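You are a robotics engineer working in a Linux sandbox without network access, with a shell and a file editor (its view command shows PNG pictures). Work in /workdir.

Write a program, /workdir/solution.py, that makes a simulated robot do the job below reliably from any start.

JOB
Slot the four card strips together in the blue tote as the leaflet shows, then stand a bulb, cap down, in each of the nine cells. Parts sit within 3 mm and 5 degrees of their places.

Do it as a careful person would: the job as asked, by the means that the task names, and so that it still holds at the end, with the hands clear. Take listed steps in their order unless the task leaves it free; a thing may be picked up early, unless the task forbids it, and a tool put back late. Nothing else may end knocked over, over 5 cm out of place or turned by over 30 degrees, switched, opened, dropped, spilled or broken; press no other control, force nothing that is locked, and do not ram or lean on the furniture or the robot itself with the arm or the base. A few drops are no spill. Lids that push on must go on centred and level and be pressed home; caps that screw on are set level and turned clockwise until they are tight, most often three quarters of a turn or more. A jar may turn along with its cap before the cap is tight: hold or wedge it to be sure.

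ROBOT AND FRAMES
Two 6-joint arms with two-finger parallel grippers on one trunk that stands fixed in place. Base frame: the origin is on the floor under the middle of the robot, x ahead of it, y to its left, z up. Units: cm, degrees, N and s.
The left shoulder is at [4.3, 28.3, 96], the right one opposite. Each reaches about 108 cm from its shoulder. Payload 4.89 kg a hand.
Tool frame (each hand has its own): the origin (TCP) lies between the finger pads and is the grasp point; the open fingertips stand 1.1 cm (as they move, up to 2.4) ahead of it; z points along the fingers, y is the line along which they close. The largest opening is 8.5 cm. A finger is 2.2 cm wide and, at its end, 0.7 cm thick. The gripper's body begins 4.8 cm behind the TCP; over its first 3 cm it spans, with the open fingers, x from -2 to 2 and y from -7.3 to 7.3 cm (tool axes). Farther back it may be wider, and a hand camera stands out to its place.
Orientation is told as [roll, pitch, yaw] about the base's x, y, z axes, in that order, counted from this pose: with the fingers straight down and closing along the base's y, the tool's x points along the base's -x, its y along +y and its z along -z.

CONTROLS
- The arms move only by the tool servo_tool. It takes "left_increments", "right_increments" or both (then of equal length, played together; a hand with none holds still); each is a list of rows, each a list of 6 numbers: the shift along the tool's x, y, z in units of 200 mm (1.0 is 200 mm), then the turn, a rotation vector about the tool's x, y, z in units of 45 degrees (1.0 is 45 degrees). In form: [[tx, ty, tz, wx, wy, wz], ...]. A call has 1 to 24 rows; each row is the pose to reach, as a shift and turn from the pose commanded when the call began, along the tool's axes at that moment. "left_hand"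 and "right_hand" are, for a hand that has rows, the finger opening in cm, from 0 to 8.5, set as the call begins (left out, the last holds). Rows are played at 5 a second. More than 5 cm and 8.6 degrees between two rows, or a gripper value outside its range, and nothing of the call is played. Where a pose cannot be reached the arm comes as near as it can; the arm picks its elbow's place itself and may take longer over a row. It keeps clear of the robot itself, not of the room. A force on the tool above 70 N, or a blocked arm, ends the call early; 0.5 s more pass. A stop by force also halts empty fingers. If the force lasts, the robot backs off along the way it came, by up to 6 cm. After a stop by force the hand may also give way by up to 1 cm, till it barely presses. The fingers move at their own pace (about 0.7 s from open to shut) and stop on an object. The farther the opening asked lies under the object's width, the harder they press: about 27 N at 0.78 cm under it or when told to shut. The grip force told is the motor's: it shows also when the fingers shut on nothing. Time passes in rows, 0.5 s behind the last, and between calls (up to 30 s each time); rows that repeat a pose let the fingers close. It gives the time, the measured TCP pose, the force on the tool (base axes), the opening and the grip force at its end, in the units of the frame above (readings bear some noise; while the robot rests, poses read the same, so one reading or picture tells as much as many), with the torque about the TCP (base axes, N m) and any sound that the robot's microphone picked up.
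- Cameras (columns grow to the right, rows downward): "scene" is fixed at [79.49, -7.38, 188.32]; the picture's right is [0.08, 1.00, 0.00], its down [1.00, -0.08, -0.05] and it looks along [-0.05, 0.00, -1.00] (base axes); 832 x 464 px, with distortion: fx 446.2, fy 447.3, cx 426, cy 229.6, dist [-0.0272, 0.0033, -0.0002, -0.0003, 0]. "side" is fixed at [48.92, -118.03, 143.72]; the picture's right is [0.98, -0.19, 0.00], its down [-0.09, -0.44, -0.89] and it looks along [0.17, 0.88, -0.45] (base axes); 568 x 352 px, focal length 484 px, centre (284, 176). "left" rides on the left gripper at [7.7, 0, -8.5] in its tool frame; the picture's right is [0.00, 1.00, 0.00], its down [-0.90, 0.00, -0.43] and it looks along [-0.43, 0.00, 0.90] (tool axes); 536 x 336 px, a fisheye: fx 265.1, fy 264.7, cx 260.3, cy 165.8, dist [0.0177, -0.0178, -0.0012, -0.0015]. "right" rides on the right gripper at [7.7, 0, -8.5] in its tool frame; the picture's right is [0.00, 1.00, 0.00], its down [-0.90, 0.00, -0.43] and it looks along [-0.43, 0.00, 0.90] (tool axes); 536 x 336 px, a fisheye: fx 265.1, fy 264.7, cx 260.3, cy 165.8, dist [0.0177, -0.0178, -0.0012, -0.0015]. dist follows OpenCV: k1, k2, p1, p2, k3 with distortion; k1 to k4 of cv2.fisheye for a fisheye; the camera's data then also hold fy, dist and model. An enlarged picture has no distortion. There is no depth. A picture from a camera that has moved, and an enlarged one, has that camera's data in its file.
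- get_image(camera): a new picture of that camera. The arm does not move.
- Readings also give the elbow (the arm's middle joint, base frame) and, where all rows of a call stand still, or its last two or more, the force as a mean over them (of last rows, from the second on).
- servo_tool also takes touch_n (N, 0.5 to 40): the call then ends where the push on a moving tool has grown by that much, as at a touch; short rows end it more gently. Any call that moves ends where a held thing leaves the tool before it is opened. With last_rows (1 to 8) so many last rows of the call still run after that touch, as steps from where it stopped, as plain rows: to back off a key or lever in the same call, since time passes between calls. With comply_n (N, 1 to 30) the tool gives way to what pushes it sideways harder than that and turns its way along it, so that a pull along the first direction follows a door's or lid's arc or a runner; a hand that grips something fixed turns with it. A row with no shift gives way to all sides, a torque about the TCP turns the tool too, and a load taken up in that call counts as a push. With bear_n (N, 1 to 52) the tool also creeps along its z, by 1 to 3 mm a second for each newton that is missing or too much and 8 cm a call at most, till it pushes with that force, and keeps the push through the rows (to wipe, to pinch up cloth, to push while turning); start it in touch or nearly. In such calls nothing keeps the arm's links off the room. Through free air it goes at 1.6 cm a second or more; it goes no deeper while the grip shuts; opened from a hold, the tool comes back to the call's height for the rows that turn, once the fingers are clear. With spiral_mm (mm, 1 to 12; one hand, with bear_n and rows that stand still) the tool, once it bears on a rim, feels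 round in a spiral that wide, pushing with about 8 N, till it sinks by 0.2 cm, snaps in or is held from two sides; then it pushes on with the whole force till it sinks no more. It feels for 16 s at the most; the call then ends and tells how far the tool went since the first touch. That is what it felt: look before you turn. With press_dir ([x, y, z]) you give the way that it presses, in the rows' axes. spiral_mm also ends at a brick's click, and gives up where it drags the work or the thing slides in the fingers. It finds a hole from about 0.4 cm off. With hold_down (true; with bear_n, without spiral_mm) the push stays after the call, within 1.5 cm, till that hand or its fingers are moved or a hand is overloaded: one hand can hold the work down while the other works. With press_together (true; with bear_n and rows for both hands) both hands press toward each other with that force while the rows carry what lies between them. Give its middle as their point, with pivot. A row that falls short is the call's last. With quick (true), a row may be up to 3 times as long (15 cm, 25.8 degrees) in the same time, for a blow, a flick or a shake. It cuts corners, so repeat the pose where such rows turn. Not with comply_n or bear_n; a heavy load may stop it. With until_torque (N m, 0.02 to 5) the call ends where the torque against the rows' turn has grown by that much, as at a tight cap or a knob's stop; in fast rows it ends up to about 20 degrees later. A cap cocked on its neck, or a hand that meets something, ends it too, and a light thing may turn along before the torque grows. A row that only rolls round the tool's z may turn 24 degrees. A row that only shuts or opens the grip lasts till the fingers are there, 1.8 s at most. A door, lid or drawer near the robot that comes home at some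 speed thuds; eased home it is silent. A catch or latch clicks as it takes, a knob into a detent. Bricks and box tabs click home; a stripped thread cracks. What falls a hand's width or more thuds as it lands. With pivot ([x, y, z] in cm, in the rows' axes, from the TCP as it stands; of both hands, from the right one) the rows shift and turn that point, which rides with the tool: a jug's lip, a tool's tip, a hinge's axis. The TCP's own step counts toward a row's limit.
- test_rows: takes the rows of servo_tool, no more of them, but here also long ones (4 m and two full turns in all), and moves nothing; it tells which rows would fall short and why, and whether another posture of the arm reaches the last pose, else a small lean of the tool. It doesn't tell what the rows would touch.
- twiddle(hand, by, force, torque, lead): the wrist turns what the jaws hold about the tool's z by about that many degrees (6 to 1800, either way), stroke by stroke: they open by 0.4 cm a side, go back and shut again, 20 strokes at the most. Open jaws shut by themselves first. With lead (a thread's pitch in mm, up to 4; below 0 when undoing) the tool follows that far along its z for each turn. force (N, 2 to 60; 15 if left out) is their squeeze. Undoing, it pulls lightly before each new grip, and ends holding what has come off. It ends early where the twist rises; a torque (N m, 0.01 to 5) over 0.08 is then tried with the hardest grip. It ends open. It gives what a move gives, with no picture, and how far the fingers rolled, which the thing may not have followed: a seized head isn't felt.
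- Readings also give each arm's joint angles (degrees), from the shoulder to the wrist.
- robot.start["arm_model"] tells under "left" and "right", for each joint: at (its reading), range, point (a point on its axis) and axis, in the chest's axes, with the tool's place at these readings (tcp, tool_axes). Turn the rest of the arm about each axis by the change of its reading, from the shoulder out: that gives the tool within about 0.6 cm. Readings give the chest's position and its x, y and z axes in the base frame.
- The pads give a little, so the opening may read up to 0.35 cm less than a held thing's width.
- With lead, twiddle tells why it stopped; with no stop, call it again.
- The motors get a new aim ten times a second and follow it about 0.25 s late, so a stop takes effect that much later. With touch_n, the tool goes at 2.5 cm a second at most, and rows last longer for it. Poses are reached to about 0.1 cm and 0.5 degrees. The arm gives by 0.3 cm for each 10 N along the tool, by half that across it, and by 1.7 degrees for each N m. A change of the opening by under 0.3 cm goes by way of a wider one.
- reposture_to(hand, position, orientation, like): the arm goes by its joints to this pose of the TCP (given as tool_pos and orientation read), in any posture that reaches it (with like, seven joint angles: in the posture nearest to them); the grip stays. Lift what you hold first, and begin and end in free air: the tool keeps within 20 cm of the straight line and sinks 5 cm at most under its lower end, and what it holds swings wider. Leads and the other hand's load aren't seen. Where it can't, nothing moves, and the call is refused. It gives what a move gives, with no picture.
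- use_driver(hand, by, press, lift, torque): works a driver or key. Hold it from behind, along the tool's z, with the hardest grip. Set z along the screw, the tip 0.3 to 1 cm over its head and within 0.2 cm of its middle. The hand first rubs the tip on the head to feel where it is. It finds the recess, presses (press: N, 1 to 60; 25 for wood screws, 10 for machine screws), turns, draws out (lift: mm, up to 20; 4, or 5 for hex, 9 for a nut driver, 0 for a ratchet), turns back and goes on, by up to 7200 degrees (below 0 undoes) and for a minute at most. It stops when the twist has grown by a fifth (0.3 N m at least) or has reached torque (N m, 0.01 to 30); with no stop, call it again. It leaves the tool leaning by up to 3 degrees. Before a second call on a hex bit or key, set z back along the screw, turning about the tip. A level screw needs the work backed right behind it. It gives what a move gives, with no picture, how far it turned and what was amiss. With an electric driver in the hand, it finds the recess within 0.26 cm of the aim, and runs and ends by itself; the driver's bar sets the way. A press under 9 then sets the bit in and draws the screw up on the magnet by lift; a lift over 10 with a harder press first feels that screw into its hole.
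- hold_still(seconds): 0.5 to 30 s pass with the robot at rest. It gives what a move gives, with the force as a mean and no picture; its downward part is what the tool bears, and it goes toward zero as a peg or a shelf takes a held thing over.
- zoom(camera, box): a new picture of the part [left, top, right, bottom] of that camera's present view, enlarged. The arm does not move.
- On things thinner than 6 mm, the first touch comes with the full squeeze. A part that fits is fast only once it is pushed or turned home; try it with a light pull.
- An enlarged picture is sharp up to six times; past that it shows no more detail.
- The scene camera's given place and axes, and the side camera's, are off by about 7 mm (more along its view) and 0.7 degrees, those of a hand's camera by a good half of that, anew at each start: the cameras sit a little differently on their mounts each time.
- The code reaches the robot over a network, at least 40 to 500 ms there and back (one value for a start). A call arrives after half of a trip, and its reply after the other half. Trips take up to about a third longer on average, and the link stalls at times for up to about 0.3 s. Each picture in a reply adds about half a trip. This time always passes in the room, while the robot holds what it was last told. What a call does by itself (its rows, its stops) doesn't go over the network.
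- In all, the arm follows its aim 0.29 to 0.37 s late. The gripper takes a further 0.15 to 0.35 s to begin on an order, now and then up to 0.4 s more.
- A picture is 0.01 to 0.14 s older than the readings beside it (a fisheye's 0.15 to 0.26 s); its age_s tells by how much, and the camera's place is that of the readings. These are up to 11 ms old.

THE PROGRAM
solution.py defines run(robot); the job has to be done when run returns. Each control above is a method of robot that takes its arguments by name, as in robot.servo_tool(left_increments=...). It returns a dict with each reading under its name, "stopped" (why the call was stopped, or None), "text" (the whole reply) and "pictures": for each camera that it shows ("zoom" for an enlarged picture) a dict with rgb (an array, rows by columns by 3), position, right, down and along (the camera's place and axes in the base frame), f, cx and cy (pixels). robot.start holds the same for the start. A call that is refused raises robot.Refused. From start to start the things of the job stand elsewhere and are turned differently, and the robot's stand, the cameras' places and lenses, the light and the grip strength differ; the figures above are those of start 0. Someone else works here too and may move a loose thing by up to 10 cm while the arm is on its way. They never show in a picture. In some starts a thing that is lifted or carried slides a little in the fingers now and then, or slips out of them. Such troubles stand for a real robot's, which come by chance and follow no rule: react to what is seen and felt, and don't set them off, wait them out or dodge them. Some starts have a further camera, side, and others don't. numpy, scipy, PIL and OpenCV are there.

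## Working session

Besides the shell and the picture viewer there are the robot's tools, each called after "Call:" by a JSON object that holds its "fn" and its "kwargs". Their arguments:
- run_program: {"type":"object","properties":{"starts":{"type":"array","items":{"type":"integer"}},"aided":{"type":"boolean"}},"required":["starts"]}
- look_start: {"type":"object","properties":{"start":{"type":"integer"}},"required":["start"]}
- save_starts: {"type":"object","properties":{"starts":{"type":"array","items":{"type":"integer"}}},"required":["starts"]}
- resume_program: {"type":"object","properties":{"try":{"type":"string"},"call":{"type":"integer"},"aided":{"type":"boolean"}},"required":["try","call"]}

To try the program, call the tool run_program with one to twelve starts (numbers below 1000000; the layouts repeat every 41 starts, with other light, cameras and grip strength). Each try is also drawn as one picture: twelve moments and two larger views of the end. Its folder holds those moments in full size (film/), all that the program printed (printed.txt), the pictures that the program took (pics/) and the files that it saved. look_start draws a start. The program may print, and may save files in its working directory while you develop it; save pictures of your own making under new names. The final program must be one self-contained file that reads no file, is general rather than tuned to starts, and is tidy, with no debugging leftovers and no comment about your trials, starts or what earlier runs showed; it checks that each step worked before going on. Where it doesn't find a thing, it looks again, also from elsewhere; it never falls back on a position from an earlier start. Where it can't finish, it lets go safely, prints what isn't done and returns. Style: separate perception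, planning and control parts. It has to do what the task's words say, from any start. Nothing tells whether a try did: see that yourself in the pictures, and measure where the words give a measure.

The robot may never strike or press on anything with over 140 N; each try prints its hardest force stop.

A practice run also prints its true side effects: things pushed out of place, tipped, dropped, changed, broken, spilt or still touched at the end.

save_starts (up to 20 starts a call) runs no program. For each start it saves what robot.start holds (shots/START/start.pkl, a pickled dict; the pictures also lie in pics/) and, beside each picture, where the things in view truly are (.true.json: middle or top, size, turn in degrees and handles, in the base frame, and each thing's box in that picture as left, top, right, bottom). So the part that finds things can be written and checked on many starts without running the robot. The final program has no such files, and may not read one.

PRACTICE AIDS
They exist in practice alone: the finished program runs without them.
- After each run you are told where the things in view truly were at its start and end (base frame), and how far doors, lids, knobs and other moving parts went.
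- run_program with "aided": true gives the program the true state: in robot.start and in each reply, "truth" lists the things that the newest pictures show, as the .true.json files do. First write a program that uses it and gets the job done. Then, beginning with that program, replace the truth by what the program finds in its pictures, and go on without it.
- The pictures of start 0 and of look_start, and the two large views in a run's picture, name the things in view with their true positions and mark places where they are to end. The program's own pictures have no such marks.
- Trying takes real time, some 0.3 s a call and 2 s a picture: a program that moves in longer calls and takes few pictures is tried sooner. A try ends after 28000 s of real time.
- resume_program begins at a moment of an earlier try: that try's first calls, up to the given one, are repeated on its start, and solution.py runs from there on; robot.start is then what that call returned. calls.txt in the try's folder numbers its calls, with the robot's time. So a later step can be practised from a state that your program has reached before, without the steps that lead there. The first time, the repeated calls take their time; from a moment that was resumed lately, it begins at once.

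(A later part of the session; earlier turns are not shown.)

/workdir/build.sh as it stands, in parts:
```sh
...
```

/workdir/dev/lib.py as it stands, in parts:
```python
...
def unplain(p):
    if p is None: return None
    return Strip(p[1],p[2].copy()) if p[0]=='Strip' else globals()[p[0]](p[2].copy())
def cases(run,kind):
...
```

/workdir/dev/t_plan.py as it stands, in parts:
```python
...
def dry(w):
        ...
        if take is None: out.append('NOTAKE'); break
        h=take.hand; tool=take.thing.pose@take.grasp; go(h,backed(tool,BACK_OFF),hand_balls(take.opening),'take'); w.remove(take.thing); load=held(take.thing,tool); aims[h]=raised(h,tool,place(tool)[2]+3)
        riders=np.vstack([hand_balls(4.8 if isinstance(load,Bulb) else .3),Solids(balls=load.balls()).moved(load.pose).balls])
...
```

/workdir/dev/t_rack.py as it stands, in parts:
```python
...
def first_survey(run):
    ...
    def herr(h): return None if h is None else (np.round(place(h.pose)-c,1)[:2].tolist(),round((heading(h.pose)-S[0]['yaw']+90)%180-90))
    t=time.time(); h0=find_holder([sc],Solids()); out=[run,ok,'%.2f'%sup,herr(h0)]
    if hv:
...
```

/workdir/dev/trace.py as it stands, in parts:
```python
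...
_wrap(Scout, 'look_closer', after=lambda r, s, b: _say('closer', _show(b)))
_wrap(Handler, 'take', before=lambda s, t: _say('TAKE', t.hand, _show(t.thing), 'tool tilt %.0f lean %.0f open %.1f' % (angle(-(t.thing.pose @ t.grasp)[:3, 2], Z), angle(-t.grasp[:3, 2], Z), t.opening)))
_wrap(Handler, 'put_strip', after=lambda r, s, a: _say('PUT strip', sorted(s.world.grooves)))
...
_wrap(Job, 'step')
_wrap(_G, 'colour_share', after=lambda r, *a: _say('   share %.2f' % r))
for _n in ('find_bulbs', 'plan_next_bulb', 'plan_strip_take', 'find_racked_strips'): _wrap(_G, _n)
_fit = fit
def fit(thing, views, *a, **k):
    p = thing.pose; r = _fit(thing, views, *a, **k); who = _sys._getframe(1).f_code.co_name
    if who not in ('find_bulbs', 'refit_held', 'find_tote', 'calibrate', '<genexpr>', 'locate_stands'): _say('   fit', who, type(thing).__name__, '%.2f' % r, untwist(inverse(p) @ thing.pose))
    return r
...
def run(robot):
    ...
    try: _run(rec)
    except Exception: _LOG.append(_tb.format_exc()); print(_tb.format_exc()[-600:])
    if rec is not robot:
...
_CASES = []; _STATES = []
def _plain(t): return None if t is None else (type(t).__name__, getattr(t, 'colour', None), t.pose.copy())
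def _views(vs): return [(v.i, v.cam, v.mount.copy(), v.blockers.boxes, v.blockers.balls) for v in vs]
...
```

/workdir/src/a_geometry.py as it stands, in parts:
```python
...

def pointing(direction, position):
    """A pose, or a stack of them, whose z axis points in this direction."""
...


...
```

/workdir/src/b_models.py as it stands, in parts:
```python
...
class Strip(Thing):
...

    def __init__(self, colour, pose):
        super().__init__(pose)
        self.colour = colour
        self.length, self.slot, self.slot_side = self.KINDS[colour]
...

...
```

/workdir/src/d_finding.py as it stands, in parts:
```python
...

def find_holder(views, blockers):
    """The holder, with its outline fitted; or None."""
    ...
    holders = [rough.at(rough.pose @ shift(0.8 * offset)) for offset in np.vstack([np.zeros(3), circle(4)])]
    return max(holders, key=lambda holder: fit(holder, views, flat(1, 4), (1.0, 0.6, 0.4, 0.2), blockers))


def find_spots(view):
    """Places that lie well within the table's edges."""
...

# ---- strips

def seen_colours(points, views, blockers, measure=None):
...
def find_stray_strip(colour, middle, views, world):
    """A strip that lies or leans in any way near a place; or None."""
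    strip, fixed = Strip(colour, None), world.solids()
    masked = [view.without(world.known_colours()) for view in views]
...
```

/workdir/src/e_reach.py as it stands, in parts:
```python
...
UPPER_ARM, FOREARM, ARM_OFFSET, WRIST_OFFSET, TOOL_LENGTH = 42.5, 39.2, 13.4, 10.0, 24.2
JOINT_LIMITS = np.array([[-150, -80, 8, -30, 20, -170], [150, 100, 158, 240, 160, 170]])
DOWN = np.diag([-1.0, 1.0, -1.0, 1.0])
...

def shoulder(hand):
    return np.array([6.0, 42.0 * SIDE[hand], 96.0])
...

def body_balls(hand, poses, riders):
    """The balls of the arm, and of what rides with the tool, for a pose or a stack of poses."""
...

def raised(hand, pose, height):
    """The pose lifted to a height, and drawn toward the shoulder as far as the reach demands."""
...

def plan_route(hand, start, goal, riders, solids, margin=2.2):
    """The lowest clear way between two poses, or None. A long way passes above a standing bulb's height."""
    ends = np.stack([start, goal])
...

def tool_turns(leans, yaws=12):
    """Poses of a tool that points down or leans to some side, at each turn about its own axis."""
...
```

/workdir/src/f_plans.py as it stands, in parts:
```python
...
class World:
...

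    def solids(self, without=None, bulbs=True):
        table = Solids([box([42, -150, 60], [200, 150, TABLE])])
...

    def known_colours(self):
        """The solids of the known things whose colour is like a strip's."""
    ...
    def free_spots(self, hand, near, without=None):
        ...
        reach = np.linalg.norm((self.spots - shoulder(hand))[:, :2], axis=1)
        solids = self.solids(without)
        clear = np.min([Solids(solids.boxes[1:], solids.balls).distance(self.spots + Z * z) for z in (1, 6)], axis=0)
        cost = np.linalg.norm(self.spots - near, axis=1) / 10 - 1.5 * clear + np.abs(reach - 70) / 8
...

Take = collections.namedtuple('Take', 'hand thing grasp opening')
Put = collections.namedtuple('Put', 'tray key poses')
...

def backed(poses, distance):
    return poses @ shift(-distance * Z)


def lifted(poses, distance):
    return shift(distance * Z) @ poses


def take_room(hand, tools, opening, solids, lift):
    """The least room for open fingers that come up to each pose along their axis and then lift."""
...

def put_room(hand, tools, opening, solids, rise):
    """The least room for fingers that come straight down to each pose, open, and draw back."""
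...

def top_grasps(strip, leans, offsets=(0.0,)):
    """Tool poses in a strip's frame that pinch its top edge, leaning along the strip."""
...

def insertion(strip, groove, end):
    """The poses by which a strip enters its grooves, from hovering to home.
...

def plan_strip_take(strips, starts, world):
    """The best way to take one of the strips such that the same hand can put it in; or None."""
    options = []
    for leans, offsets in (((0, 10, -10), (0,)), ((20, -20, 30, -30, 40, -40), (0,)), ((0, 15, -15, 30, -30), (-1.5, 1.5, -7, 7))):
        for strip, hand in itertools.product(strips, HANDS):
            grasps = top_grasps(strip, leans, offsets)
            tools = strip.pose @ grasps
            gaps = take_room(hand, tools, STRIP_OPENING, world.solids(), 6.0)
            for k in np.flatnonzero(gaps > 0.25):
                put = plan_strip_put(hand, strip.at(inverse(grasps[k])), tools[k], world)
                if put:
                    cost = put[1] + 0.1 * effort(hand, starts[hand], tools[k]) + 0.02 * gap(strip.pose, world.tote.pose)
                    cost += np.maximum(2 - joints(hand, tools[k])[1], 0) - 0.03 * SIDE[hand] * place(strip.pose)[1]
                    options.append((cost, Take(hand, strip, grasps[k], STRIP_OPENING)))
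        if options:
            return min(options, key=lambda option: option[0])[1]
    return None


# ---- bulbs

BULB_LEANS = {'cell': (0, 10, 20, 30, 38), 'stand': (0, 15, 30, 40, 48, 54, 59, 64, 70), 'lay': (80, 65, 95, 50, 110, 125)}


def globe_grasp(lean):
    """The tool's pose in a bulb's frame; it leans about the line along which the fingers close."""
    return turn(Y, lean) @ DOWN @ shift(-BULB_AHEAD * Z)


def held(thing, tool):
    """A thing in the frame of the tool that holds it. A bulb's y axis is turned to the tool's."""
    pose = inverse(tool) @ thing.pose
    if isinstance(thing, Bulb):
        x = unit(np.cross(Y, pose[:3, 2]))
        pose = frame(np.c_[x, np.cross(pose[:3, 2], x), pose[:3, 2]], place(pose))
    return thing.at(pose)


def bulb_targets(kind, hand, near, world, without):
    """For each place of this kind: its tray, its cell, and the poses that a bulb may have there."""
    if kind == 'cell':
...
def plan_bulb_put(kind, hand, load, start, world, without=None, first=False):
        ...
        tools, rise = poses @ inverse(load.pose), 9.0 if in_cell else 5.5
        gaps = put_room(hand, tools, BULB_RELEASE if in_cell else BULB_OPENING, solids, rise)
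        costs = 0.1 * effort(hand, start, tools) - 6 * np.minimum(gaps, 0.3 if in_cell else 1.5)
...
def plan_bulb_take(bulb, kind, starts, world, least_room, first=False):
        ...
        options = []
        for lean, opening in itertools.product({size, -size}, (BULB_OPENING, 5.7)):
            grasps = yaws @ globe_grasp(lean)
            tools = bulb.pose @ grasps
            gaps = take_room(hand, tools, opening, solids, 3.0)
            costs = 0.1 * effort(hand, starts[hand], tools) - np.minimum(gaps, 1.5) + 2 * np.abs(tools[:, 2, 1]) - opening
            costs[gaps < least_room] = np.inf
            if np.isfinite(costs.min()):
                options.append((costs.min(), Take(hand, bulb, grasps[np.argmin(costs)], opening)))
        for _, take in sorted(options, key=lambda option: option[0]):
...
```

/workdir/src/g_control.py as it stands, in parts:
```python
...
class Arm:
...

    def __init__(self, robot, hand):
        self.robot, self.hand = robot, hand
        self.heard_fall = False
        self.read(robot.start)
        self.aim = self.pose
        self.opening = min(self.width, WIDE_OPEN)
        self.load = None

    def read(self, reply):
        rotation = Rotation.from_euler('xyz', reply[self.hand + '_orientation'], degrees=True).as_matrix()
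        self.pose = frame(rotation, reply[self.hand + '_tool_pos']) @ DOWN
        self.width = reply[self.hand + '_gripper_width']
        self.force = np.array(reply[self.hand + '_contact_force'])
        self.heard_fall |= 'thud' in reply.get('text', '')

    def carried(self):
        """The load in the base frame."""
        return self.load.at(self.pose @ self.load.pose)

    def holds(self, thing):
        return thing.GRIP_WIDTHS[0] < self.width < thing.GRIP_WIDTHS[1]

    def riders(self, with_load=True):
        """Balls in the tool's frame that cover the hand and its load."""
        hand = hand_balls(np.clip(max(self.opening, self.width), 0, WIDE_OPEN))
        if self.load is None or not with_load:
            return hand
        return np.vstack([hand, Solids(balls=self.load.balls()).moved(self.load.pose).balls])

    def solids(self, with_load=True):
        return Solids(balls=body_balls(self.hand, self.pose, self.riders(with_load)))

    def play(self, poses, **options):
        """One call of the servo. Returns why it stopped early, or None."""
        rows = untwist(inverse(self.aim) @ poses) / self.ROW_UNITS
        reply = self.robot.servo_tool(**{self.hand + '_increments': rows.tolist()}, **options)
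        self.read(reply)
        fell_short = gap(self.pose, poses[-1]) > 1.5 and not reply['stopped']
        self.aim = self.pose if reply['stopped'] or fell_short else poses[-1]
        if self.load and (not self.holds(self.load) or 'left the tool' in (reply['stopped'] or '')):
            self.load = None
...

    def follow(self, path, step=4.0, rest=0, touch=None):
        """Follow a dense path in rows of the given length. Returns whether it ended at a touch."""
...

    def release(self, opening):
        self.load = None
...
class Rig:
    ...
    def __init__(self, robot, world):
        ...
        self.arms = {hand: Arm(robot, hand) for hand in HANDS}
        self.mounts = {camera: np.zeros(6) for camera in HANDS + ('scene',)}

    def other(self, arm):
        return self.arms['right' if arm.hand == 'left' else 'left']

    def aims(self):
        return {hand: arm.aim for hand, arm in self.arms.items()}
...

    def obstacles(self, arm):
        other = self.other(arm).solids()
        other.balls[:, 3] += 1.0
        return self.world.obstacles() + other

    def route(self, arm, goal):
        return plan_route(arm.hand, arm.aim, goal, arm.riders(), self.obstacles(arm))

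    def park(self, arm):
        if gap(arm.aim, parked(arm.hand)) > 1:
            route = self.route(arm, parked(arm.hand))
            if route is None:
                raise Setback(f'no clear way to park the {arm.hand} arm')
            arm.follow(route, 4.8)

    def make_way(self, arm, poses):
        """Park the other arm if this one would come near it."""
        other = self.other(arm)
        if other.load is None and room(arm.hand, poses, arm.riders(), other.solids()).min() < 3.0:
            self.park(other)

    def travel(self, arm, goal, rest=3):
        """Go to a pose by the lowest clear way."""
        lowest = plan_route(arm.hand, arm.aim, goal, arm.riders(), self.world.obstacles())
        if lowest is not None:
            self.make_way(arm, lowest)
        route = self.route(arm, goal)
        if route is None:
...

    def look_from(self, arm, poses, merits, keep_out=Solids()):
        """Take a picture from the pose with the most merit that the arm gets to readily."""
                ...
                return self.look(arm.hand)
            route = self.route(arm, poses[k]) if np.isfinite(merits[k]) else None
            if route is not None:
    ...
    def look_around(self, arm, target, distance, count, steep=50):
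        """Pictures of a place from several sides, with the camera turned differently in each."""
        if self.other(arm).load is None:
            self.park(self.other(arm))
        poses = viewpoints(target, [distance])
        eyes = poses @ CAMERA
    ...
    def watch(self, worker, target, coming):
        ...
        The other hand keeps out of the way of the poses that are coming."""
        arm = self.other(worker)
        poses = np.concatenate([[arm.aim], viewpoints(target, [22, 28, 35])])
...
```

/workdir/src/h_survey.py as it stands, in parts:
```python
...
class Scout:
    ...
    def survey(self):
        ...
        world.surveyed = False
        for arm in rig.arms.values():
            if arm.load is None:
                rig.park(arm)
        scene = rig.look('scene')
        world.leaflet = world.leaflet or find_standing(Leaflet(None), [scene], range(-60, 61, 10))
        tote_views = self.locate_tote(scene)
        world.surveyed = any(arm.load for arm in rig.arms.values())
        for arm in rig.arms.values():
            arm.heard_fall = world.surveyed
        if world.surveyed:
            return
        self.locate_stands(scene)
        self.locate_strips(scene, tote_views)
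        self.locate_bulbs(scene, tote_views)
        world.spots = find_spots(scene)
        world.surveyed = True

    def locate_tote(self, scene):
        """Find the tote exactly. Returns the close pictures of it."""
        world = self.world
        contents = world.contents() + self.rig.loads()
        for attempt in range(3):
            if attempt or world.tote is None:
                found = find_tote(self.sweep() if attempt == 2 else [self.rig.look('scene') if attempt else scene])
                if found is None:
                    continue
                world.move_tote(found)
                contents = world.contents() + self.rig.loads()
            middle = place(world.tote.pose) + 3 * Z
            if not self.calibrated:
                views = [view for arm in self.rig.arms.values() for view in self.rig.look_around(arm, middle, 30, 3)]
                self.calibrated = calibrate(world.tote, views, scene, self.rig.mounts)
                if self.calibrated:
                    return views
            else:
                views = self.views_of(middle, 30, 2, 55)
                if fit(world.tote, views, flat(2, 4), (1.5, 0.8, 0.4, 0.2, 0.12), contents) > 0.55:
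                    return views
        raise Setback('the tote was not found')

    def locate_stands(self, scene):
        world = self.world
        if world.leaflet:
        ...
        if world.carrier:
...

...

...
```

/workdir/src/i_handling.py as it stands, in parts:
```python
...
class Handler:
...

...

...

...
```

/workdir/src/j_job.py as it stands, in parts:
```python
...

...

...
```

```bash
cd /workdir/dev; python3 - <<'E'
from ed import *
# ---------- reach
sub('e_','[150, 100, 158, 240, 160, 170]])','[55, 100, 158, 240, 160, 170]])')
sub('e_','''def plan_route(hand, start, goal, riders, solids, margin=2.2):
    """The lowest''','''def plan_arch(hand, start, goal, riders, solids, margin=2.2):
    """The lowest''')
sub('e_','''def tool_turns(''','''def plan_route(hand, start, goal, riders, solids):
    """A clear way between two poses, if need be a tighter one or one with a detour; or None."""
    for margin in (2.2, 1.0):
        path = plan_arch(hand, start, goal, riders, solids, margin)
        if path is not None:
            return path
    vias = np.array([via for end in (start, goal) for via in (backed(end, 10), *shift(12 * circle(6)) @ end)])
    for via in vias[room(hand, vias, riders, solids) > 2.2]:
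        first = plan_arch(hand, start, via, riders, solids, 1.0)
        second = None if first is None else plan_arch(hand, via, goal, riders, solids, 1.0)
        if second is not None:
            return np.concatenate([first, second])
    return None


def tool_turns(''')
sub('e_','''def raised(hand''','''def backed(poses, distance):
    return poses @ shift(-distance * Z)


def lifted(poses, distance):
    return shift(distance * Z) @ poses


def raised(hand''')
sub('e_','''def shoulder(hand):''','''def opposite(hand):
    return HANDS[1 - HANDS.index(hand)]


def shoulder(hand):''')
sub('e_','''def body_balls(hand''','''def rider_balls(opening, load=None):
    """Balls in the tool's frame that cover the hand and its load."""
    cargo = [Solids(balls=load.balls()).moved(load.pose).balls] if load else []
    return np.vstack([hand_balls(opening)] + cargo)


def body_balls(hand''')
# ---------- plans
cut('f_',"Take = collections.namedtuple",'def put_room','''Pinch = collections.namedtuple('Pinch', 'opening span slack')  # slack: how much sooner the tips may meet a support
Take = collections.namedtuple('Take', 'hand thing grasp pinch')
Put = collections.namedtuple('Put', 'tray key poses')
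Drag = collections.namedtuple('Drag', 'hand tool way')

FACES, EDGES = Pinch(3.0, Strip.THICK, 0.0), Pinch(7.8, Strip.HEIGHT, 0.9)
GLOBE, TIGHT_GLOBE = Pinch(6.5, 2 * Bulb.RADIUS, 0.0), Pinch(5.7, 2 * Bulb.RADIUS, 0.0)
STRIP_RELEASE, BULB_RELEASE = 1.8, 5.25
BACK_OFF = 8.0


def held(thing, tool):
    """A thing in the frame of the tool that holds it, where the pads have centred and squared it."""
    pose = inverse(tool) @ thing.pose
    if isinstance(thing, Bulb):
        x = unit(np.cross(Y, pose[:3, 2]))
        return thing.at(frame(np.c_[x, np.cross(pose[:3, 2], x), pose[:3, 2]], place(pose)))
    across = pose[:3, np.argmax(np.abs(pose[1, :3]))]
    across = across * np.sign(across[1])
    pose = shift(Z) @ turn(unit(np.cross(across, Y)), angle(across, Y)) @ shift(-Z) @ pose
    return thing.at(frame(pose[:3, :3], place(pose) * [1, 0, 1]))


def freeing_lift(thing, solids):
    """How far a thing has to be lifted to be clear of what it stood in."""
    lifts, balls = np.arange(3.0, 8.5), thing.balls()
    gaps = (solids.distance(apply(shift(np.outer(lifts, Z)) @ thing.pose, balls[:, :3])) - balls[:, 3]).min(1)
    return lifts[np.argmax(gaps > 0.4)]


def take_room(hand, tools, pinch, solids, lift):
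    """The least room for open fingers that come up to each pose along their axis and then lift."""
    steps = np.stack([backed(tools, distance) for distance in (pinch.slack, 1.5, 3.5, BACK_OFF)])
    gaps = room(hand, steps, hand_balls(pinch.opening), solids)
    gaps[-1] -= 1.0
    return np.where(reachable(hand, tools) & reachable(hand, lifted(tools, lift), 0.2), gaps.min(0), -9.0)


''')
cut('f_','def top_grasps','def insertion','''def face_grasps(leans, offsets=(0.0,), depth=3.35, rolls=(0,)):
    """Tool poses in a strip's frame that pinch its faces, with the fingertips so deep below its top edge."""
    return np.array([shift([offset, 0, (Strip.HEIGHT - depth) / 2]) @ turn(X, roll) @ turn(Y, lean) @ turn(Z, yaw)
                     for offset, roll, lean, yaw in itertools.product(offsets, rolls, leans, (0, 180))]
                    ) @ backed(DOWN, fingertip(0) - depth / 2)


def edge_grasps(leans, offsets):
    """Tool poses in a strip's frame that reach just past one of its faces and span its width."""
    return np.array([shift(offset * X) @ turn(X, side) @ turn(Y, lean) @ turn(Z, yaw)
                     for offset, side, lean, yaw in itertools.product(offsets, (90, -90), leans, (0, 180))]
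                    ) @ backed(DOWN, fingertip(EDGES.opening) - 0.6)


''')
cut('f_','def plan_strip_take','def bulb_targets','''def plan_strip_take(strips, starts, world):
    """The best way to take one of the strips such that the same hand can put it in; or None."""
    options = []
    for leans, offsets in (((0, 10, -10), (0,)), ((20, -20, 30, -30, 40, -40), (0,)), ((0, 15, -15, 30, -30), (-1.5, 1.5, -7, 7))):
        grasps = face_grasps(leans, offsets)
        for strip, hand in itertools.product(strips, HANDS):
            tools = strip.pose @ grasps
            gaps = take_room(hand, tools, FACES, world.solids(), 6.0)
            for k in np.flatnonzero(gaps > 0.25):
                put = plan_strip_put(hand, strip.at(inverse(grasps[k])), tools[k], world)
                if put:
                    cost = put[1] + 0.1 * effort(hand, starts[hand], tools[k]) + 0.02 * gap(strip.pose, world.tote.pose)
                    cost += np.maximum(2 - joints(hand, tools[k])[1], 0) - 0.03 * SIDE[hand] * place(strip.pose)[1]
                    options.append((cost, Take(hand, strip, grasps[k], FACES)))
        if options:
            return min(options, key=lambda option: option[0])[1]
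    return None


def plan_hand_over(giver, load, span, starts, world):
    """The pose in which a hand holds a strip out, and a grasp by which the other can put it in; or None."""
    taker, solids = opposite(giver), world.solids()
    grasps = face_grasps((0, 15, -15, 30, -30), (0, 1.5, -1.5, 7, -7))
    fingers, own = hand_balls(FACES.opening), Solids(balls=hand_balls(min(span + 2, WIDE_OPEN)))
    apart = (own.distance(apply(load.pose @ grasps, fingers[:, :3])) - fingers[:, 3]).min(1)
    puts = [plan_strip_put(taker, load.at(inverse(grasp)), starts[taker], world) if clear > 1.2 else None
            for grasp, clear in zip(grasps, apart)]
    usable = [k for k, put in enumerate(puts) if put]
    if not usable:
        return None
    grasps, grasp_costs = grasps[usable], np.array([puts[k][1] for k in usable]) - 0.5 * np.minimum(apart[usable], 4)
    spots = table_grid(8.0, TABLE + 19, (54, -16), (80, 25))
    offers = (shift(spots)[:, None] @ tool_turns((15, 30, 45, 60, 75), 24)).reshape(-1, 4, 4)
    offers = offers[reachable(giver, offers, 2) & reachable(giver, backed(offers, BACK_OFF))]
    tools = (offers @ load.pose)[:, None] @ grasps
    beneath = place(offers @ load.pose) * [1, 1, 0] + (TABLE + 5) * Z
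    offer_costs = ((angle(offers[:, :3, 2], -Z) / 40) ** 2 + 0.1 * effort(giver, starts[giver], offers)
                   - 0.15 * world.things().distance(beneath, 13.0))
    costs = offer_costs[:, None] + grasp_costs + (angle(tools[..., :3, 2], -Z) / 40) ** 2
    costs[~reachable(taker, tools, 2)] = np.inf
    for k, j in zip(*np.unravel_index(np.argsort(costs, axis=None)[:3000:5], costs.shape)):
        riders = rider_balls(span, load)
        if np.isfinite(costs[k, j]) and room(giver, offers[k], riders, solids) > 3:
            others = Solids(balls=body_balls(giver, np.stack([offers[k], backed(offers[k], 6)]), hand_balls(span)))
            if take_room(taker, tools[k, j], FACES, solids + others, 0.0) > 1.2:
                return offers[k], grasps[j]
    return None


def rescues(strip, world, least_room):
    """All the ways to get hold of a strip that lies or leans anyhow, the firmest and roomiest first."""
    leans, offsets = (0, 20, -20, 40, -40), (0, 1.5, -1.5, 7, -7, 9.5, -9.5)
    kinds = [(FACES, turn(X, over) @ face_grasps(leans, offsets, depth, (roll,)), over / 120 + abs(roll) / 25 + 3 / depth)
             for over in (0, 180) for depth in (3.35, 2.0, 1.1) for roll in (0, 25, -25)]
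    kinds += [(EDGES, edge_grasps((lean,), (6.5, -6.5, 8.5, -8.5, 10, -10, 0)), 2.5 + abs(lean) / 12) for lean in (0, 15, -15, 30, -30)]
    options = []
    for (pinch, grasps, cost), hand in itertools.product(kinds, HANDS):
        grasps = grasps[(strip.pose @ grasps)[:, 2, 2] < -0.2]
        tools = strip.pose @ grasps
        gaps = take_room(hand, tools, pinch, world.solids(strip), 6.0)
        costs = cost - np.minimum(gaps, 1.0) + (angle(tools[:, :3, 2], -Z) / 50) ** 2 + np.abs(place(grasps)[:, 0]) / 12
        options += [(costs[k], Take(hand, strip, grasps[k], pinch)) for k in np.flatnonzero(gaps > least_room)]
    return [take for _, take in sorted(options, key=lambda option: option[0])]


def plan_strip_rescue(strip, starts, world):
    """The best way to take a stray strip such that it can be put in, at once or by the other hand; or None."""
    rest = world.less(strip)
    for take in rescues(strip, world, 0.25)[:12]:
        tool = strip.pose @ take.grasp
        load = held(strip, tool)
        if plan_strip_put(take.hand, load, tool, rest) or plan_hand_over(take.hand, load, take.pinch.span, {**starts, take.hand: tool}, rest):
            return take
    return None


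def plan_drag(strip, world):
    """How to slide a strip under the shut fingertips to where it can be taken; or None."""
    solids, balls = world.solids(strip), strip.balls()[:, :3]
    tools = shift(place(strip.pose)) @ tool_turns((0, 15)) @ backed(np.eye(4), fingertip(0))
    ways = apply(turn(Z, heading(strip.pose)), circle(8))
    pressed = np.minimum(solids.distance(apply(strip.pose, balls)).min(), 0) - 0.25
    for distance, way in itertools.product((2.5, 4.5, 6.5, 9.0), ways):
        steps = shift(np.outer(np.arange(0.5, distance + 0.1, 0.5), way))
        moved = strip.at(steps[-1] @ strip.pose)
        if solids.distance(apply(steps @ strip.pose, balls)).min() < pressed or not rescues(moved, world.less(strip), 0.6):
            continue
        for hand in HANDS:
            poses = np.stack([backed(tools, BACK_OFF), backed(tools, 3), *(steps[:, None] @ backed(tools, 0.8))])
            gaps = room(hand, poses, hand_balls(0), solids).min(0)
            if gaps.max() > 0.3:
                return Drag(hand, tools[np.argmax(np.minimum(gaps, 0.8) - tools[:, 2, 2])], distance * way)
    return None


# ---- bulbs

BULB_LEANS = {'cell': (0, 10, 20, 30, 38), 'stand': (0, 15, 30, 40, 48, 54, 59, 64, 70), 'lay': (80, 65, 95, 50, 110, 125)}


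def globe_grasp(lean):
    """The tool's pose in a bulb's frame; it leans about the line along which the fingers close."""
    return backed(turn(Y, lean) @ DOWN, 1.25)


''')
sub('f_',"BULB_RELEASE if in_cell else BULB_OPENING","BULB_RELEASE if in_cell else GLOBE.opening")
sub('f_',"for lean, opening in itertools.product({size, -size}, (BULB_OPENING, 5.7)):","for lean, pinch in itertools.product({size, -size}, (GLOBE, TIGHT_GLOBE)):")
sub('f_',"gaps = take_room(hand, tools, opening, solids, 3.0)","gaps = take_room(hand, tools, pinch, solids, 3.0)")
sub('f_',"np.abs(tools[:, 2, 1]) - opening","np.abs(tools[:, 2, 1]) - pinch.opening")
sub('f_',"grasps[np.argmin(costs)], opening)))","grasps[np.argmin(costs)], pinch)))")
cut('f_','    def solids(self, without=None','    def known_colours','''    def things(self, without=None, bulbs=True):
        stands = filter(None, (self.tote, self.carrier, self.holder, self.leaflet))
        return sum((thing.solids() for thing in stands), self.contents(without, bulbs))

    def solids(self, without=None, bulbs=True):
        """The table and all that is on it."""
        return self.things(without, bulbs) + Solids([box([42, -150, 60], [200, 150, TABLE])])

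    def less(self, strip):
        """The world as it will be once a strip is taken away."""
        other = copy.copy(self)
        other.strips = [one for one in self.strips if one is not strip]
        return other

''')
sub('f_','''        solids = self.solids(without)
        clear = np.min([Solids(solids.boxes[1:], solids.balls).distance(self.spots + Z * z) for z in (1, 6)], axis=0)''','''        clear = np.min([self.things(without).distance(self.spots + Z * z) for z in (1, 6)], axis=0)''')
sub('b_','''    def __init__(self, colour, pose):
        super().__init__(pose)
        self.colour = colour''','''    def __init__(self, colour, pose, stray=False):
        super().__init__(pose)
        self.colour, self.stray = colour, stray''')
sub('d_',"strip, fixed = Strip(colour, None), world.solids()","strip, fixed = Strip(colour, None, stray=True), world.solids()")
# ---------- control
cut('g_','    def __init__(self, robot, hand):','    def follow','''    def __init__(self, robot, hand):
        self.robot, self.hand, self.partner = robot, hand, None
        self.load, self.pinch = None, None
        self.heard_fall = False
        self.read(robot.start)
        self.aim = self.pose
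        self.opening = min(self.width, WIDE_OPEN)

    def read(self, reply):
        rotation = Rotation.from_euler('xyz', reply[self.hand + '_orientation'], degrees=True).as_matrix()
        self.pose = frame(rotation, reply[self.hand + '_tool_pos']) @ DOWN
        self.width = reply[self.hand + '_gripper_width']
        self.force = np.array(reply[self.hand + '_contact_force'])
        self.heard_fall |= 'thud' in reply.get('text', '')

    def carried(self):
        """The load in the base frame."""
        return self.load.at(self.pose @ self.load.pose)

    def holds(self):
        """Whether the fingers are as far apart as the thing that they pinch is wide."""
        return max(self.pinch.span - 0.55, 0.13) < self.width < self.pinch.span + 0.35

    def riders(self, with_load=True):
        return rider_balls(np.clip(max(self.opening, self.width), 0, WIDE_OPEN), self.load if with_load else None)

    def solids(self, with_load=True):
        return Solids(balls=body_balls(self.hand, self.pose, self.riders(with_load)))

    def play(self, poses, **options):
        """One call of the servo. Returns why it stopped early, or None."""
        rows = untwist(inverse(self.aim) @ poses) / self.ROW_UNITS
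        reply = self.robot.servo_tool(**{self.hand + '_increments': rows.tolist()}, **options)
        self.read(reply)
        self.partner.read(reply)
        off_course = gap(self.pose, poses[-1]) > 1.5
        self.aim = self.pose if reply['stopped'] or off_course or 'bear_n' in options else poses[-1]
        for arm in (self, self.partner):
            if arm.load and (not arm.holds() or 'left the tool' in (reply['stopped'] or '')):
                arm.load = None
                raise Setback(f'the {arm.hand} hand lost what it held')
        return reply['stopped'] or ('it fell short' if off_course else None)

''')
sub('g_','''    def release(self, opening):''','''    def seize(self, thing, pinch):
        """Shut the fingers on a thing, and take it as the load if they hold."""
        self.pinch = pinch
        self.grip(max(pinch.span - 1.0, 0.0))
        if not self.holds():
            self.grip(pinch.opening)
            raise Setback('the fingers did not get hold')
        self.load = held(thing, self.pose)

    def release(self, opening):''')
cut('g_','''        self.mounts = {camera''','    def aims','''        self.mounts = {camera: np.zeros(6) for camera in HANDS + ('scene',)}
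        for hand, arm in self.arms.items():
            arm.partner = self.arms[opposite(hand)]

''')
cut('g_','    def obstacles(self, arm):','    def look_from','''    def obstacles(self, arm):
        other = arm.partner.solids()
        other.balls[:, 3] += 1.0
        return self.world.obstacles() + other

    def park(self, arm):
        """Take an empty hand off the table, if there is a clear way."""
        if arm.load is None and gap(arm.aim, parked(arm.hand)) > 1:
            route = plan_route(arm.hand, arm.aim, parked(arm.hand), arm.riders(), self.obstacles(arm))
            if route is not None:
                arm.follow(route, 4.8)

    def make_way(self, arm, poses):
        """Park the other arm if this one would come near it."""
        if room(arm.hand, poses, arm.riders(), arm.partner.solids()).min() < 3.0:
            self.park(arm.partner)

    def travel(self, arm, goal):
        """Go to a pose by the lowest clear way."""
        lowest = plan_arch(arm.hand, arm.aim, goal, arm.riders(), self.world.obstacles())
        self.make_way(arm, goal[None] if lowest is None else lowest)
        route = plan_route(arm.hand, arm.aim, goal, arm.riders(), self.obstacles(arm))
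        if route is None:
            raise Setback(f'no clear way for the {arm.hand} arm')
        arm.follow(route, 3.0 if arm.load else 4.5, rest=3)

''')
sub('g_',"route = self.route(arm, poses[k]) if np.isfinite(merits[k]) else None","route = plan_arch(arm.hand, arm.aim, poses[k], arm.riders(), self.obstacles(arm)) if np.isfinite(merits[k]) else None")
sub('g_','''        if self.other(arm).load is None:
            self.park(self.other(arm))
''','''        self.park(arm.partner)
''')
sub('g_',"arm = self.other(worker)","arm = worker.partner")
# ---------- survey
cut('h_','''        for arm in rig.arms.values():
            if arm.load is None:
                rig.park''','    def locate_tote','''        for arm in rig.arms.values():
            rig.park(arm)
        scene = rig.look('scene')
        world.leaflet = world.leaflet or find_standing(Leaflet(None), [scene], range(-60, 61, 10))
        tote_views = self.locate_tote(scene)
        loaded = any(arm.load for arm in rig.arms.values())
        for arm in rig.arms.values():
            arm.heard_fall = loaded
        if not loaded:
            self.locate_stands(scene)
            self.locate_strips(scene, tote_views)
            self.locate_bulbs(scene, tote_views)
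        world.surveyed = True

''')
cut('h_','''        world.holder = world.holder or find_standing''','    def locate_bulbs','''        world.spots = find_spots(scene)

    def locate_strips(self, scene, tote_views):
        """Find each strip: home, in the holder, or astray."""
        world = self.world
        world.strips = []
        for key in Tote.GROOVES:
            if key not in world.grooves and is_home(Strip(key[0], world.tote.groove(key)), tote_views, world.solids()):
                world.grooves.add(key)
        if not world.missing_strips():
            return
        holder_views = self.search_holder(scene)
        if world.holder:
            self.search_strays(place(world.holder.pose), holder_views + [scene])
        for colour in world.missing_strips():
            for middle in stray_patches(colour, scene, world) + [place(world.tote.pose)]:
                if world.missing_strips()[colour]:
                    self.search_strays(middle, self.views_of(middle + 2 * Z, 32, 3, 40) + [scene])

    def search_holder(self, scene):
        """Find the holder and the strips that stand in it. Returns the close pictures of it."""
        world = self.world
        rough = find_holder([scene]) or world.holder or find_holder(self.sweep())
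        world.holder, views, missing = None, [], world.missing_strips()
        for steep in (55, 35) if rough else ():
            views += self.views_of(place(rough.pose) + 4 * Z, 30, 2, steep)
            rough = find_holder(views) or rough
            aligned = align_holder(rough, views)
            racked = find_racked_strips(aligned, missing, views + [scene], world.solids())
            if len(racked) == sum(missing.values()):
                break
        if rough:
            world.holder, world.strips = aligned if racked else rough, racked
        return views

    def search_strays(self, middle, views):
        for colour in list(self.world.missing_strips().elements()):
            strip = find_stray_strip(colour, middle, views, self.world)
            self.world.strips += [strip] if strip else []

''')
sub('d_','def find_holder(views, blockers):','def find_holder(views):')
sub('d_','(1.0, 0.6, 0.4, 0.2), blockers))\n\n\ndef find_spots','(1.0, 0.6, 0.4, 0.2)))\n\n\ndef find_spots')
# ---------- handling
cut('i_','    def take(self, take):','    def hover','''    def take(self, take):
        rig, world, arm, thing = self.rig, self.world, self.rig.arms[take.hand], take.thing
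        arm.grip(take.pinch.opening)
        rig.travel(arm, backed(thing.pose @ take.grasp, BACK_OFF))
        if rig.heard_fall() or not still_there(thing, [rig.look(arm.hand)], world.solids(thing)):
            raise Setback('the thing to be taken is no longer in its place')
        rig.make_way(arm, (thing.pose @ take.grasp)[None])
        self.close_in(arm, take)
        world.remove(thing)
        arm.move(raised(arm.hand, arm.aim, place(arm.aim)[2] + freeing_lift(thing, world.solids())), step=1.0)

    @staticmethod
    def close_in(arm, take):
        """Come up to a thing along the fingers, and seize it."""
        tool = take.thing.pose @ take.grasp
        arm.move(backed(tool, 5))
        if arm.move(tool, step=0.5, rest=1, touch=4 if take.pinch.slack else 10):
            if gap(arm.pose, tool) > take.pinch.slack:
                raise Setback('the fingers met something on their way')
            arm.move(backed(arm.aim, 0.25), rest=1)
        arm.seize(take.thing, take.pinch)

    def drag(self, drag):
        """Press on a strip with the shut fingertips and slide it."""
        arm = self.rig.arms[drag.hand]
        arm.grip(0.0)
        self.rig.travel(arm, backed(drag.tool, BACK_OFF))
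        self.rig.make_way(arm, np.stack([drag.tool, shift(drag.way) @ drag.tool]))
        arm.move(backed(drag.tool, 3))
        if arm.move(backed(drag.tool, -1), step=0.3, touch=2):
            arm.play(between(arm.aim, shift(drag.way) @ arm.aim, 20), bear_n=3)
        arm.move(backed(arm.aim, BACK_OFF))

    def see_load(self, arm, views):
        """See how the load sits in the fingers."""
        thing, support = refit_held(arm.carried(), arm.pose, views, self.world.solids())
        if support < 0.4:
            raise Setback('the held thing was not seen clearly')
        arm.load = thing.at(inverse(arm.pose) @ thing.pose) if isinstance(thing, Strip) else held(thing, arm.pose)

    def hand_over(self, giver):
        """Pass a strip to the other hand, which takes it by its top edge."""
        rig, taker = self.rig, giver.partner
        taker.grip(FACES.opening)
        for _ in range(3):
            plan = plan_hand_over(giver.hand, giver.load, giver.pinch.span, rig.aims(), self.world)
            if plan is None:
                self.set_down(giver)
                raise Setback('the strip can be neither put in nor passed on')
            offer, grasp = plan
            rig.travel(giver, offer)
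            expected = giver.carried().pose @ grasp
            rig.travel(taker, backed(expected, BACK_OFF))
            self.see_load(giver, [rig.look(hand) for hand in HANDS])
            if is_near(giver.carried().pose @ grasp, expected, 1.0, 8):
                self.close_in(taker, Take(taker.hand, giver.carried(), grasp, FACES))
                giver.release(min(giver.pinch.span + 2, WIDE_OPEN))
                giver.move(backed(giver.aim, BACK_OFF))
                return
        raise Setback('the held thing does not stay still in the fingers')

    def set_down(self, arm):
        """Lower the load onto a clear place of the table and let go."""
        for pose in plan_set_down(arm.hand, arm.load, arm.aim, self.world)[:1]:
            self.rig.travel(arm, lifted(pose, 5))
            arm.move(lifted(pose, -1), step=0.5, touch=3)
            arm.release(arm.pinch.opening)
            arm.move(backed(arm.aim, BACK_OFF), step=1.0)

    def check_load(self, arm, put):
        """See how the load sits in the fingers and where its tray stands. Returns the put, brought up to date."""
        tools = put.poses @ inverse(arm.load.pose)
        middle = apply(arm.pose @ arm.load.pose, arm.load.balls()[:, :3]).mean(0)
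        views = self.rig.watch(arm, middle - Z, np.concatenate([tools, backed(tools[-1:], BACK_OFF)]))
        self.see_load(arm, views)
        if put.tray is None:
            return put
        before = put.tray.pose
        if fit(put.tray, views, flat(0.3, 0.7), (0.8, 0.4, 0.2, 0.12), self.world.contents() + self.rig.loads()) < 0.45:
            put.tray.pose = before
            raise Setback('a tray is no longer in its place')
        return put._replace(poses=put.tray.pose @ inverse(before) @ put.poses)

''')
sub('i_','''            error = untwist(inverse(put.poses[0]) @ arm.carried().pose)
            if np.linalg.norm(error[:3]) < 0.6 and np.linalg.norm(error[3:5]) < 4:''','''            if is_near(arm.carried().pose, put.poses[0], 0.6, 4):''')
sub('i_',"else BULB_OPENING)","else GLOBE.opening)")
sub('a_','''def pointing(''','''def is_near(a, b, distance, degrees):
    """Whether two poses agree in their places and in the directions of their z axes."""
    return gap(a, b) < distance and angle(a[:3, 2], b[:3, 2]) < degrees


def pointing(''')
sub('f_','''# ---- strips
''','''def plan_set_down(hand, load, start, world):
    """Poses of the tool in which its load just meets a clear place of the table, the best first."""
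    balls, turns = rider_balls(0, load)[-len(load.balls()):], tool_turns((0, 20, 40))
    drop = (apply(turns, balls[:, :3])[..., 2] - balls[:, 3]).min(1)
    poses = np.array([shift(spot - np.outer(drop, Z)) @ turns for spot in world.free_spots(hand, place(start))]).reshape(-1, 4, 4)
    poses = poses[reachable(hand, poses) & (room(hand, lifted(poses, 1.5), rider_balls(WIDE_OPEN, load), world.solids()) > 1)]
    return poses[np.argsort(place(poses)[:, 2] + angle(poses[:, :3, 2], -Z) / 20 + 0.3 * effort(hand, start, poses))]


# ---- strips
''')
# ---------- job
cut('j_','''        elif loaded and isinstance''','    def withdraw','''        elif loaded:
            self.put(loaded[0])
        elif rig.heard_fall():
            world.surveyed = False
        elif world.open_grooves():
            self.take_strip(world.open_grooves()[0][0])
        else:
            self.take_bulb()

    def put(self, arm):
        if isinstance(arm.load, Bulb):
            self.handler.put_bulb(arm)
        elif plan_strip_put(arm.hand, arm.load, arm.aim, self.world):
            self.handler.put_strip(arm)
        else:
            self.handler.hand_over(arm)

    def take_strip(self, colour):
        """A stray strip comes first, as it may lie on the others or in their way."""
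        world, aims = self.world, self.rig.aims()
        strips = [strip for strip in world.strips if strip.colour == colour]
        strays = [strip for strip in strips if strip.stray]
        take = plan_strip_take(strays or strips, aims, world)
        for strip in strays or strips:
            take = take or plan_strip_rescue(strip, aims, world)
        if take:
            self.handler.take(take)
            return
        drag = plan_drag(strays[0], world) if strays else None
        if drag is None:
            raise Setback(f'no {colour} strip can be taken')
        self.handler.drag(drag)
        world.surveyed = False

    def take_bulb(self):
        take = plan_next_bulb(self.rig.aims(), self.world)
        if take is None:
            raise Setback('no bulb can be taken')
        if take.thing.sure:
            self.handler.take(take)
        else:
            self.scout.look_closer(take.thing)

''')
sub('j_','''            if arm.load is None:
                self.rig.park(arm)
''','''            if arm.load:
                self.handler.set_down(arm)
            self.rig.park(arm)
''')
E
sed -i 's/t.opening)))/t.pinch.opening)))/' trace.py; sed -i 's/take.opening/take.pinch.opening/' t_plan.py; sed -i 's/,Solids())/)/g' t_rack.py; grep -n "self.other\|\.route(" ../src/*.py; (python3 t_plan.py 0 15 2 10 & python3 t_plan.py 38 24 36 33; wait)
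```

```text
0 l0 l0 l0 l0 r20 r10 r0 r0 r0 r0 r0 r0 r0 4
15 l0 l0 l0 l0 NOROUTE-put[-19.  54.  79. 121.  32.  76.][ 33.  54.  48. 109. 109.  70.] r20 r0 r0 r0 r0 r0 r0 r0 r0 6
38 l0 l0 l0 l0 r30 r20 r20 l0 r10 l0 r0 r0 NOTAKE 13
2 l0 l0 l0 l0 l38 r10 r10 r38 r0 r0 r0 r0 r0 5
10 l0 l0 l0 l0 r30 r20 r20 r10 r10 r0 r48 r59 r48C r0 14
24 l10 l0 l0 l10 l38 l10 r38 r30 l0 r20 r64 r54 l110T r20 18
36 l0 l0 l0 l0 r20 r30 r0 r0 r0 r0 r0 r0 r80C r0 7
33 l10 l0 l10 l0 r30 r20 r20 r10 r10 r0 r0 r0 r54 6
```

```bash
cd /workdir/dev; cat > /tmp/t.py <<'E'
import sys; sys.path.insert(0,'/workdir/dev')
import lib,t_plan
from t_plan import *
old=plan_route
def pr(h,a,b,riders,solids):
    r=old(h,a,b,riders,solids)
    if r is None:
        print('start',place(a),a[:3,2],'room',room(h,a,riders,solids),room(h,b,riders,solids))
        for H in (86,90,95,102):
            A,B=raised(h,a,H),raised(h,b,H)
            for nm,p in (('up',straight(a,A)),('sw',swept(h,A,B,True)),('sw2',swept(h,A,B,False))): print(H,nm,room(h,p,riders,solids)[::max(1,len(p)//12)].round(1))
    return r
t_plan.plan_route=pr
dry(true_world(15))
w=true_world(38); dry(w); b=w.bulbs[0]; print(place(b.pose),b.pose[:3,2],place(w.tote.pose),heading(w.tote.pose),place(w.carrier.pose),heading(w.carrier.pose))
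print(w.things(b).distance(apply(b.pose,b.balls()[:,:3]))-b.balls()[:,3])
v=View(start(38)['pictures']['scene'],np.zeros(6)); show([draw(v,[b],5,pad=70)],1,800)
E
python3 /tmp/t.py
```

```text
start [ 83.38 -33.24  80.02] [ 0.18  0.84 -0.52] room 0.7200005436596848 3.827621280866981
86 up [0.4 0.3 0.3 0.4 0.6 1.  1.4 1.9]
86 sw [2.1 2.9 3.6 4.  4.  2.6 2.5 2.7 1.3 1.9 2.9 1.8 2.8]
86 sw2 [ 1.9  1.2  1.4  2.6  2.   0.2 -0.6 -1.3 -1.4 -0.5  0.3 -0.6  2. ]
90 up [0.4 0.3 0.3 0.4 0.7 1.1 1.5 2.1 2.6 3.3 3.9 4.  4. ]
90 sw [4.  4.  4.  4.  4.  4.  4.  4.  2.7 2.9 3.5 2.3 3. ]
90 sw2 [ 4.   4.   4.   4.   2.6  0.5 -0.5 -1.  -0.9 -0.1  0.9 -0.   2.1]
95 up [0.4 0.3 0.3 0.4 0.7 1.1 1.6 2.2 2.8 3.4 4.  4.  4.  4.  4.  4.  4.  4.  4. ]
95 sw [4. 4. 4. 4. 4. 4. 4. 4. 4. 4. 4. 4. 4.]
95 sw2 [4.  4.  4.  4.  4.  4.  4.  3.4 2.2 2.7 4.  4.  4. ]
102 up [0.4 0.3 0.7 1.6 2.8 4.  4.  4.  4.  4.  4.  4.  4.  4. ]
102 sw [4. 4. 4. 4. 4. 4. 4. 4. 4. 4. 4. 4. 4. 4.]
102 sw2 [4. 4. 4. 4. 4. 4. 4. 4. 4. 4. 4. 4. 4. 4.]
[80.21 -8.12 76.38] [ 0.72 -0.67  0.19] [81.4  9.9 74. ] -100.0 [ 77.5 -20.5  74. ] -89.99999999999999
[-0.03  1.54  2.29  1.55]
```

View /workdir/view/m.png

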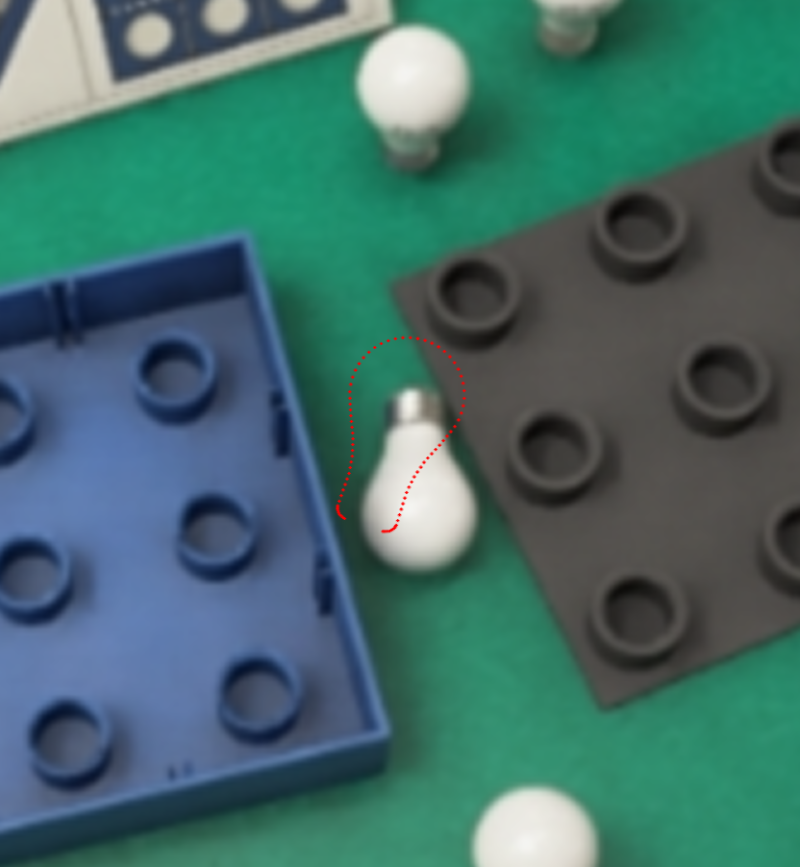

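```bash
cd /workdir/dev; python3 - <<'E'
from ed import *
sub('e_','for margin in (2.2, 1.0):','for margin in (2.2, 1.0, 0.2):')
sub('g_','''        reply = self.robot.servo_tool(**{self.hand + '_increments': rows.tolist()}, **options)
''','''        try:
            reply = self.robot.servo_tool(**{self.hand + '_increments': rows.tolist()}, **options)
        except self.robot.Refused as refusal:
            raise Setback(f'a move was refused: {refusal}') from refusal
''')
sub('j_','''        for arm in self.rig.arms.values():
            if arm.load:
                self.handler.set_down(arm)
            self.rig.park(arm)
''','''        """Let go of whatever is still held, and take both hands off the table."""
        for arm in self.rig.arms.values():
            try:
                if arm.load:
                    self.handler.set_down(arm)
                self.rig.park(arm)
            except Setback as setback:
                print(f'Setback: {setback}.')
''')
s=open('trace.py').read()
s=s.replace("for _n in ('find_bulbs', 'plan_next_bulb', 'plan_strip_take', 'find_racked_strips'): _wrap(_G, _n)","""for _n in ('find_bulbs', 'plan_next_bulb', 'plan_strip_take', 'find_racked_strips', 'plan_strip_rescue', 'plan_route', 'plan_drag'): _wrap(_G, _n)
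_wrap(_G, 'find_stray_strip', after=lambda r, c, m, v, w: _say('  stray', c, m, [x.i for x in v], _show(r)))
_wrap(_G, 'plan_hand_over', after=lambda r, g, load, *a: _say('  hand over', g, r and (place(r[0]), 'tilts %.0f %.0f' % (angle(r[0][:3, 2], -Z), angle((r[0] @ load.pose @ r[1])[:3, 2], -Z)), place(r[1]))))
_wrap(Handler, 'drag', before=lambda s, d: _say('DRAG', d.hand, place(d.tool), d.way))
_wrap(Handler, 'hand_over', after=lambda r, s, g: _say('HANDED'))
_wrap(Handler, 'set_down', before=lambda s, a: _say('SET DOWN'))
_wrap(Arm, 'seize', after=lambda r, s, t, p: _say('  seized', s.width))""")
s=s.replace("_wrap(_G, 'colour_share', after=lambda r, *a: _say('   share %.2f' % r))\n","")
s=s.replace("'<genexpr>', 'locate_stands')","'<genexpr>', 'locate_stands', '<lambda>', '<listcomp>', 'settle_strip', 'find_holder')")
s=s.replace("'tool tilt %.0f lean %.0f open %.1f' % (","place(t.grasp), 'tool tilt %.0f lean %.0f open %.1f' % (")
s=s.replace("return None if t is None else (type(t).__name__, getattr(t, 'colour', None), t.pose.copy())","return None if t is None else (type(t).__name__, getattr(t, 'colour', None), t.pose.copy(), getattr(t, 'stray', False))")
open('trace.py','w').write(s)
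s=open('lib.py').read()
s=s.replace("Strip(p[1],p[2].copy()) if","Strip(p[1],p[2].copy(),*p[3:]) if")
open('lib.py','w').write(s)
open('drop.py','w').write('''

# ---- development: drop strips on purpose, and stop when they are all home ----
_follow = Arm.follow; _DROPS = {'left': 4, 'rng': None, 'at': None}
def _dropping(s, path, step=4.0, rest=0, touch=None):
    d = _DROPS
    if d['rng'] is None: d['rng'] = np.random.default_rng(int(abs(s.robot.start['left_contact_force'][0] * 977 + s.robot.start['right_tool_pos'][0] * 1e4)))
    if isinstance(s.load, Strip) and d['left'] and step == 3.0 and gap(s.aim, path[-1]) > 10 and s.pinch is FACES and d['at'] != len(_WORLD[0].grooves):
        d['left'] -= 1; d['at'] = len(_WORLD[0].grooves); k = int(d['rng'].uniform(0.02, 1) * (len(path) - 2)) + 1
        _follow(s, path[:k], step); _say('DROP at', k, 'of', len(path), place(s.carried().pose)); s.grip(1.2)
    return _follow(s, path, step, rest, touch)
Arm.follow = _dropping
_WORLD = [None]
def _strips_only(job):
    _WORLD[0] = job.world
    if len(job.world.grooves) == 4: raise _Stop('strips home')
_wrap(Job, 'step', before=_strips_only)
Scout.locate_bulbs = lambda self, scene, views: self.world.sort_bulbs(find_bulbs([scene] + views[-2:], self.world))
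''')
E
sed -i "s/    except Exception: _LOG.append/    except _Stop as e: _say('STOP', e); print('STOP', e)\n    except Exception: _LOG.append/" trace.py
cd ..; ./build.sh dev/rec.py dev/trace.py dev/drop.py
```

```text
2391 solution.py
```

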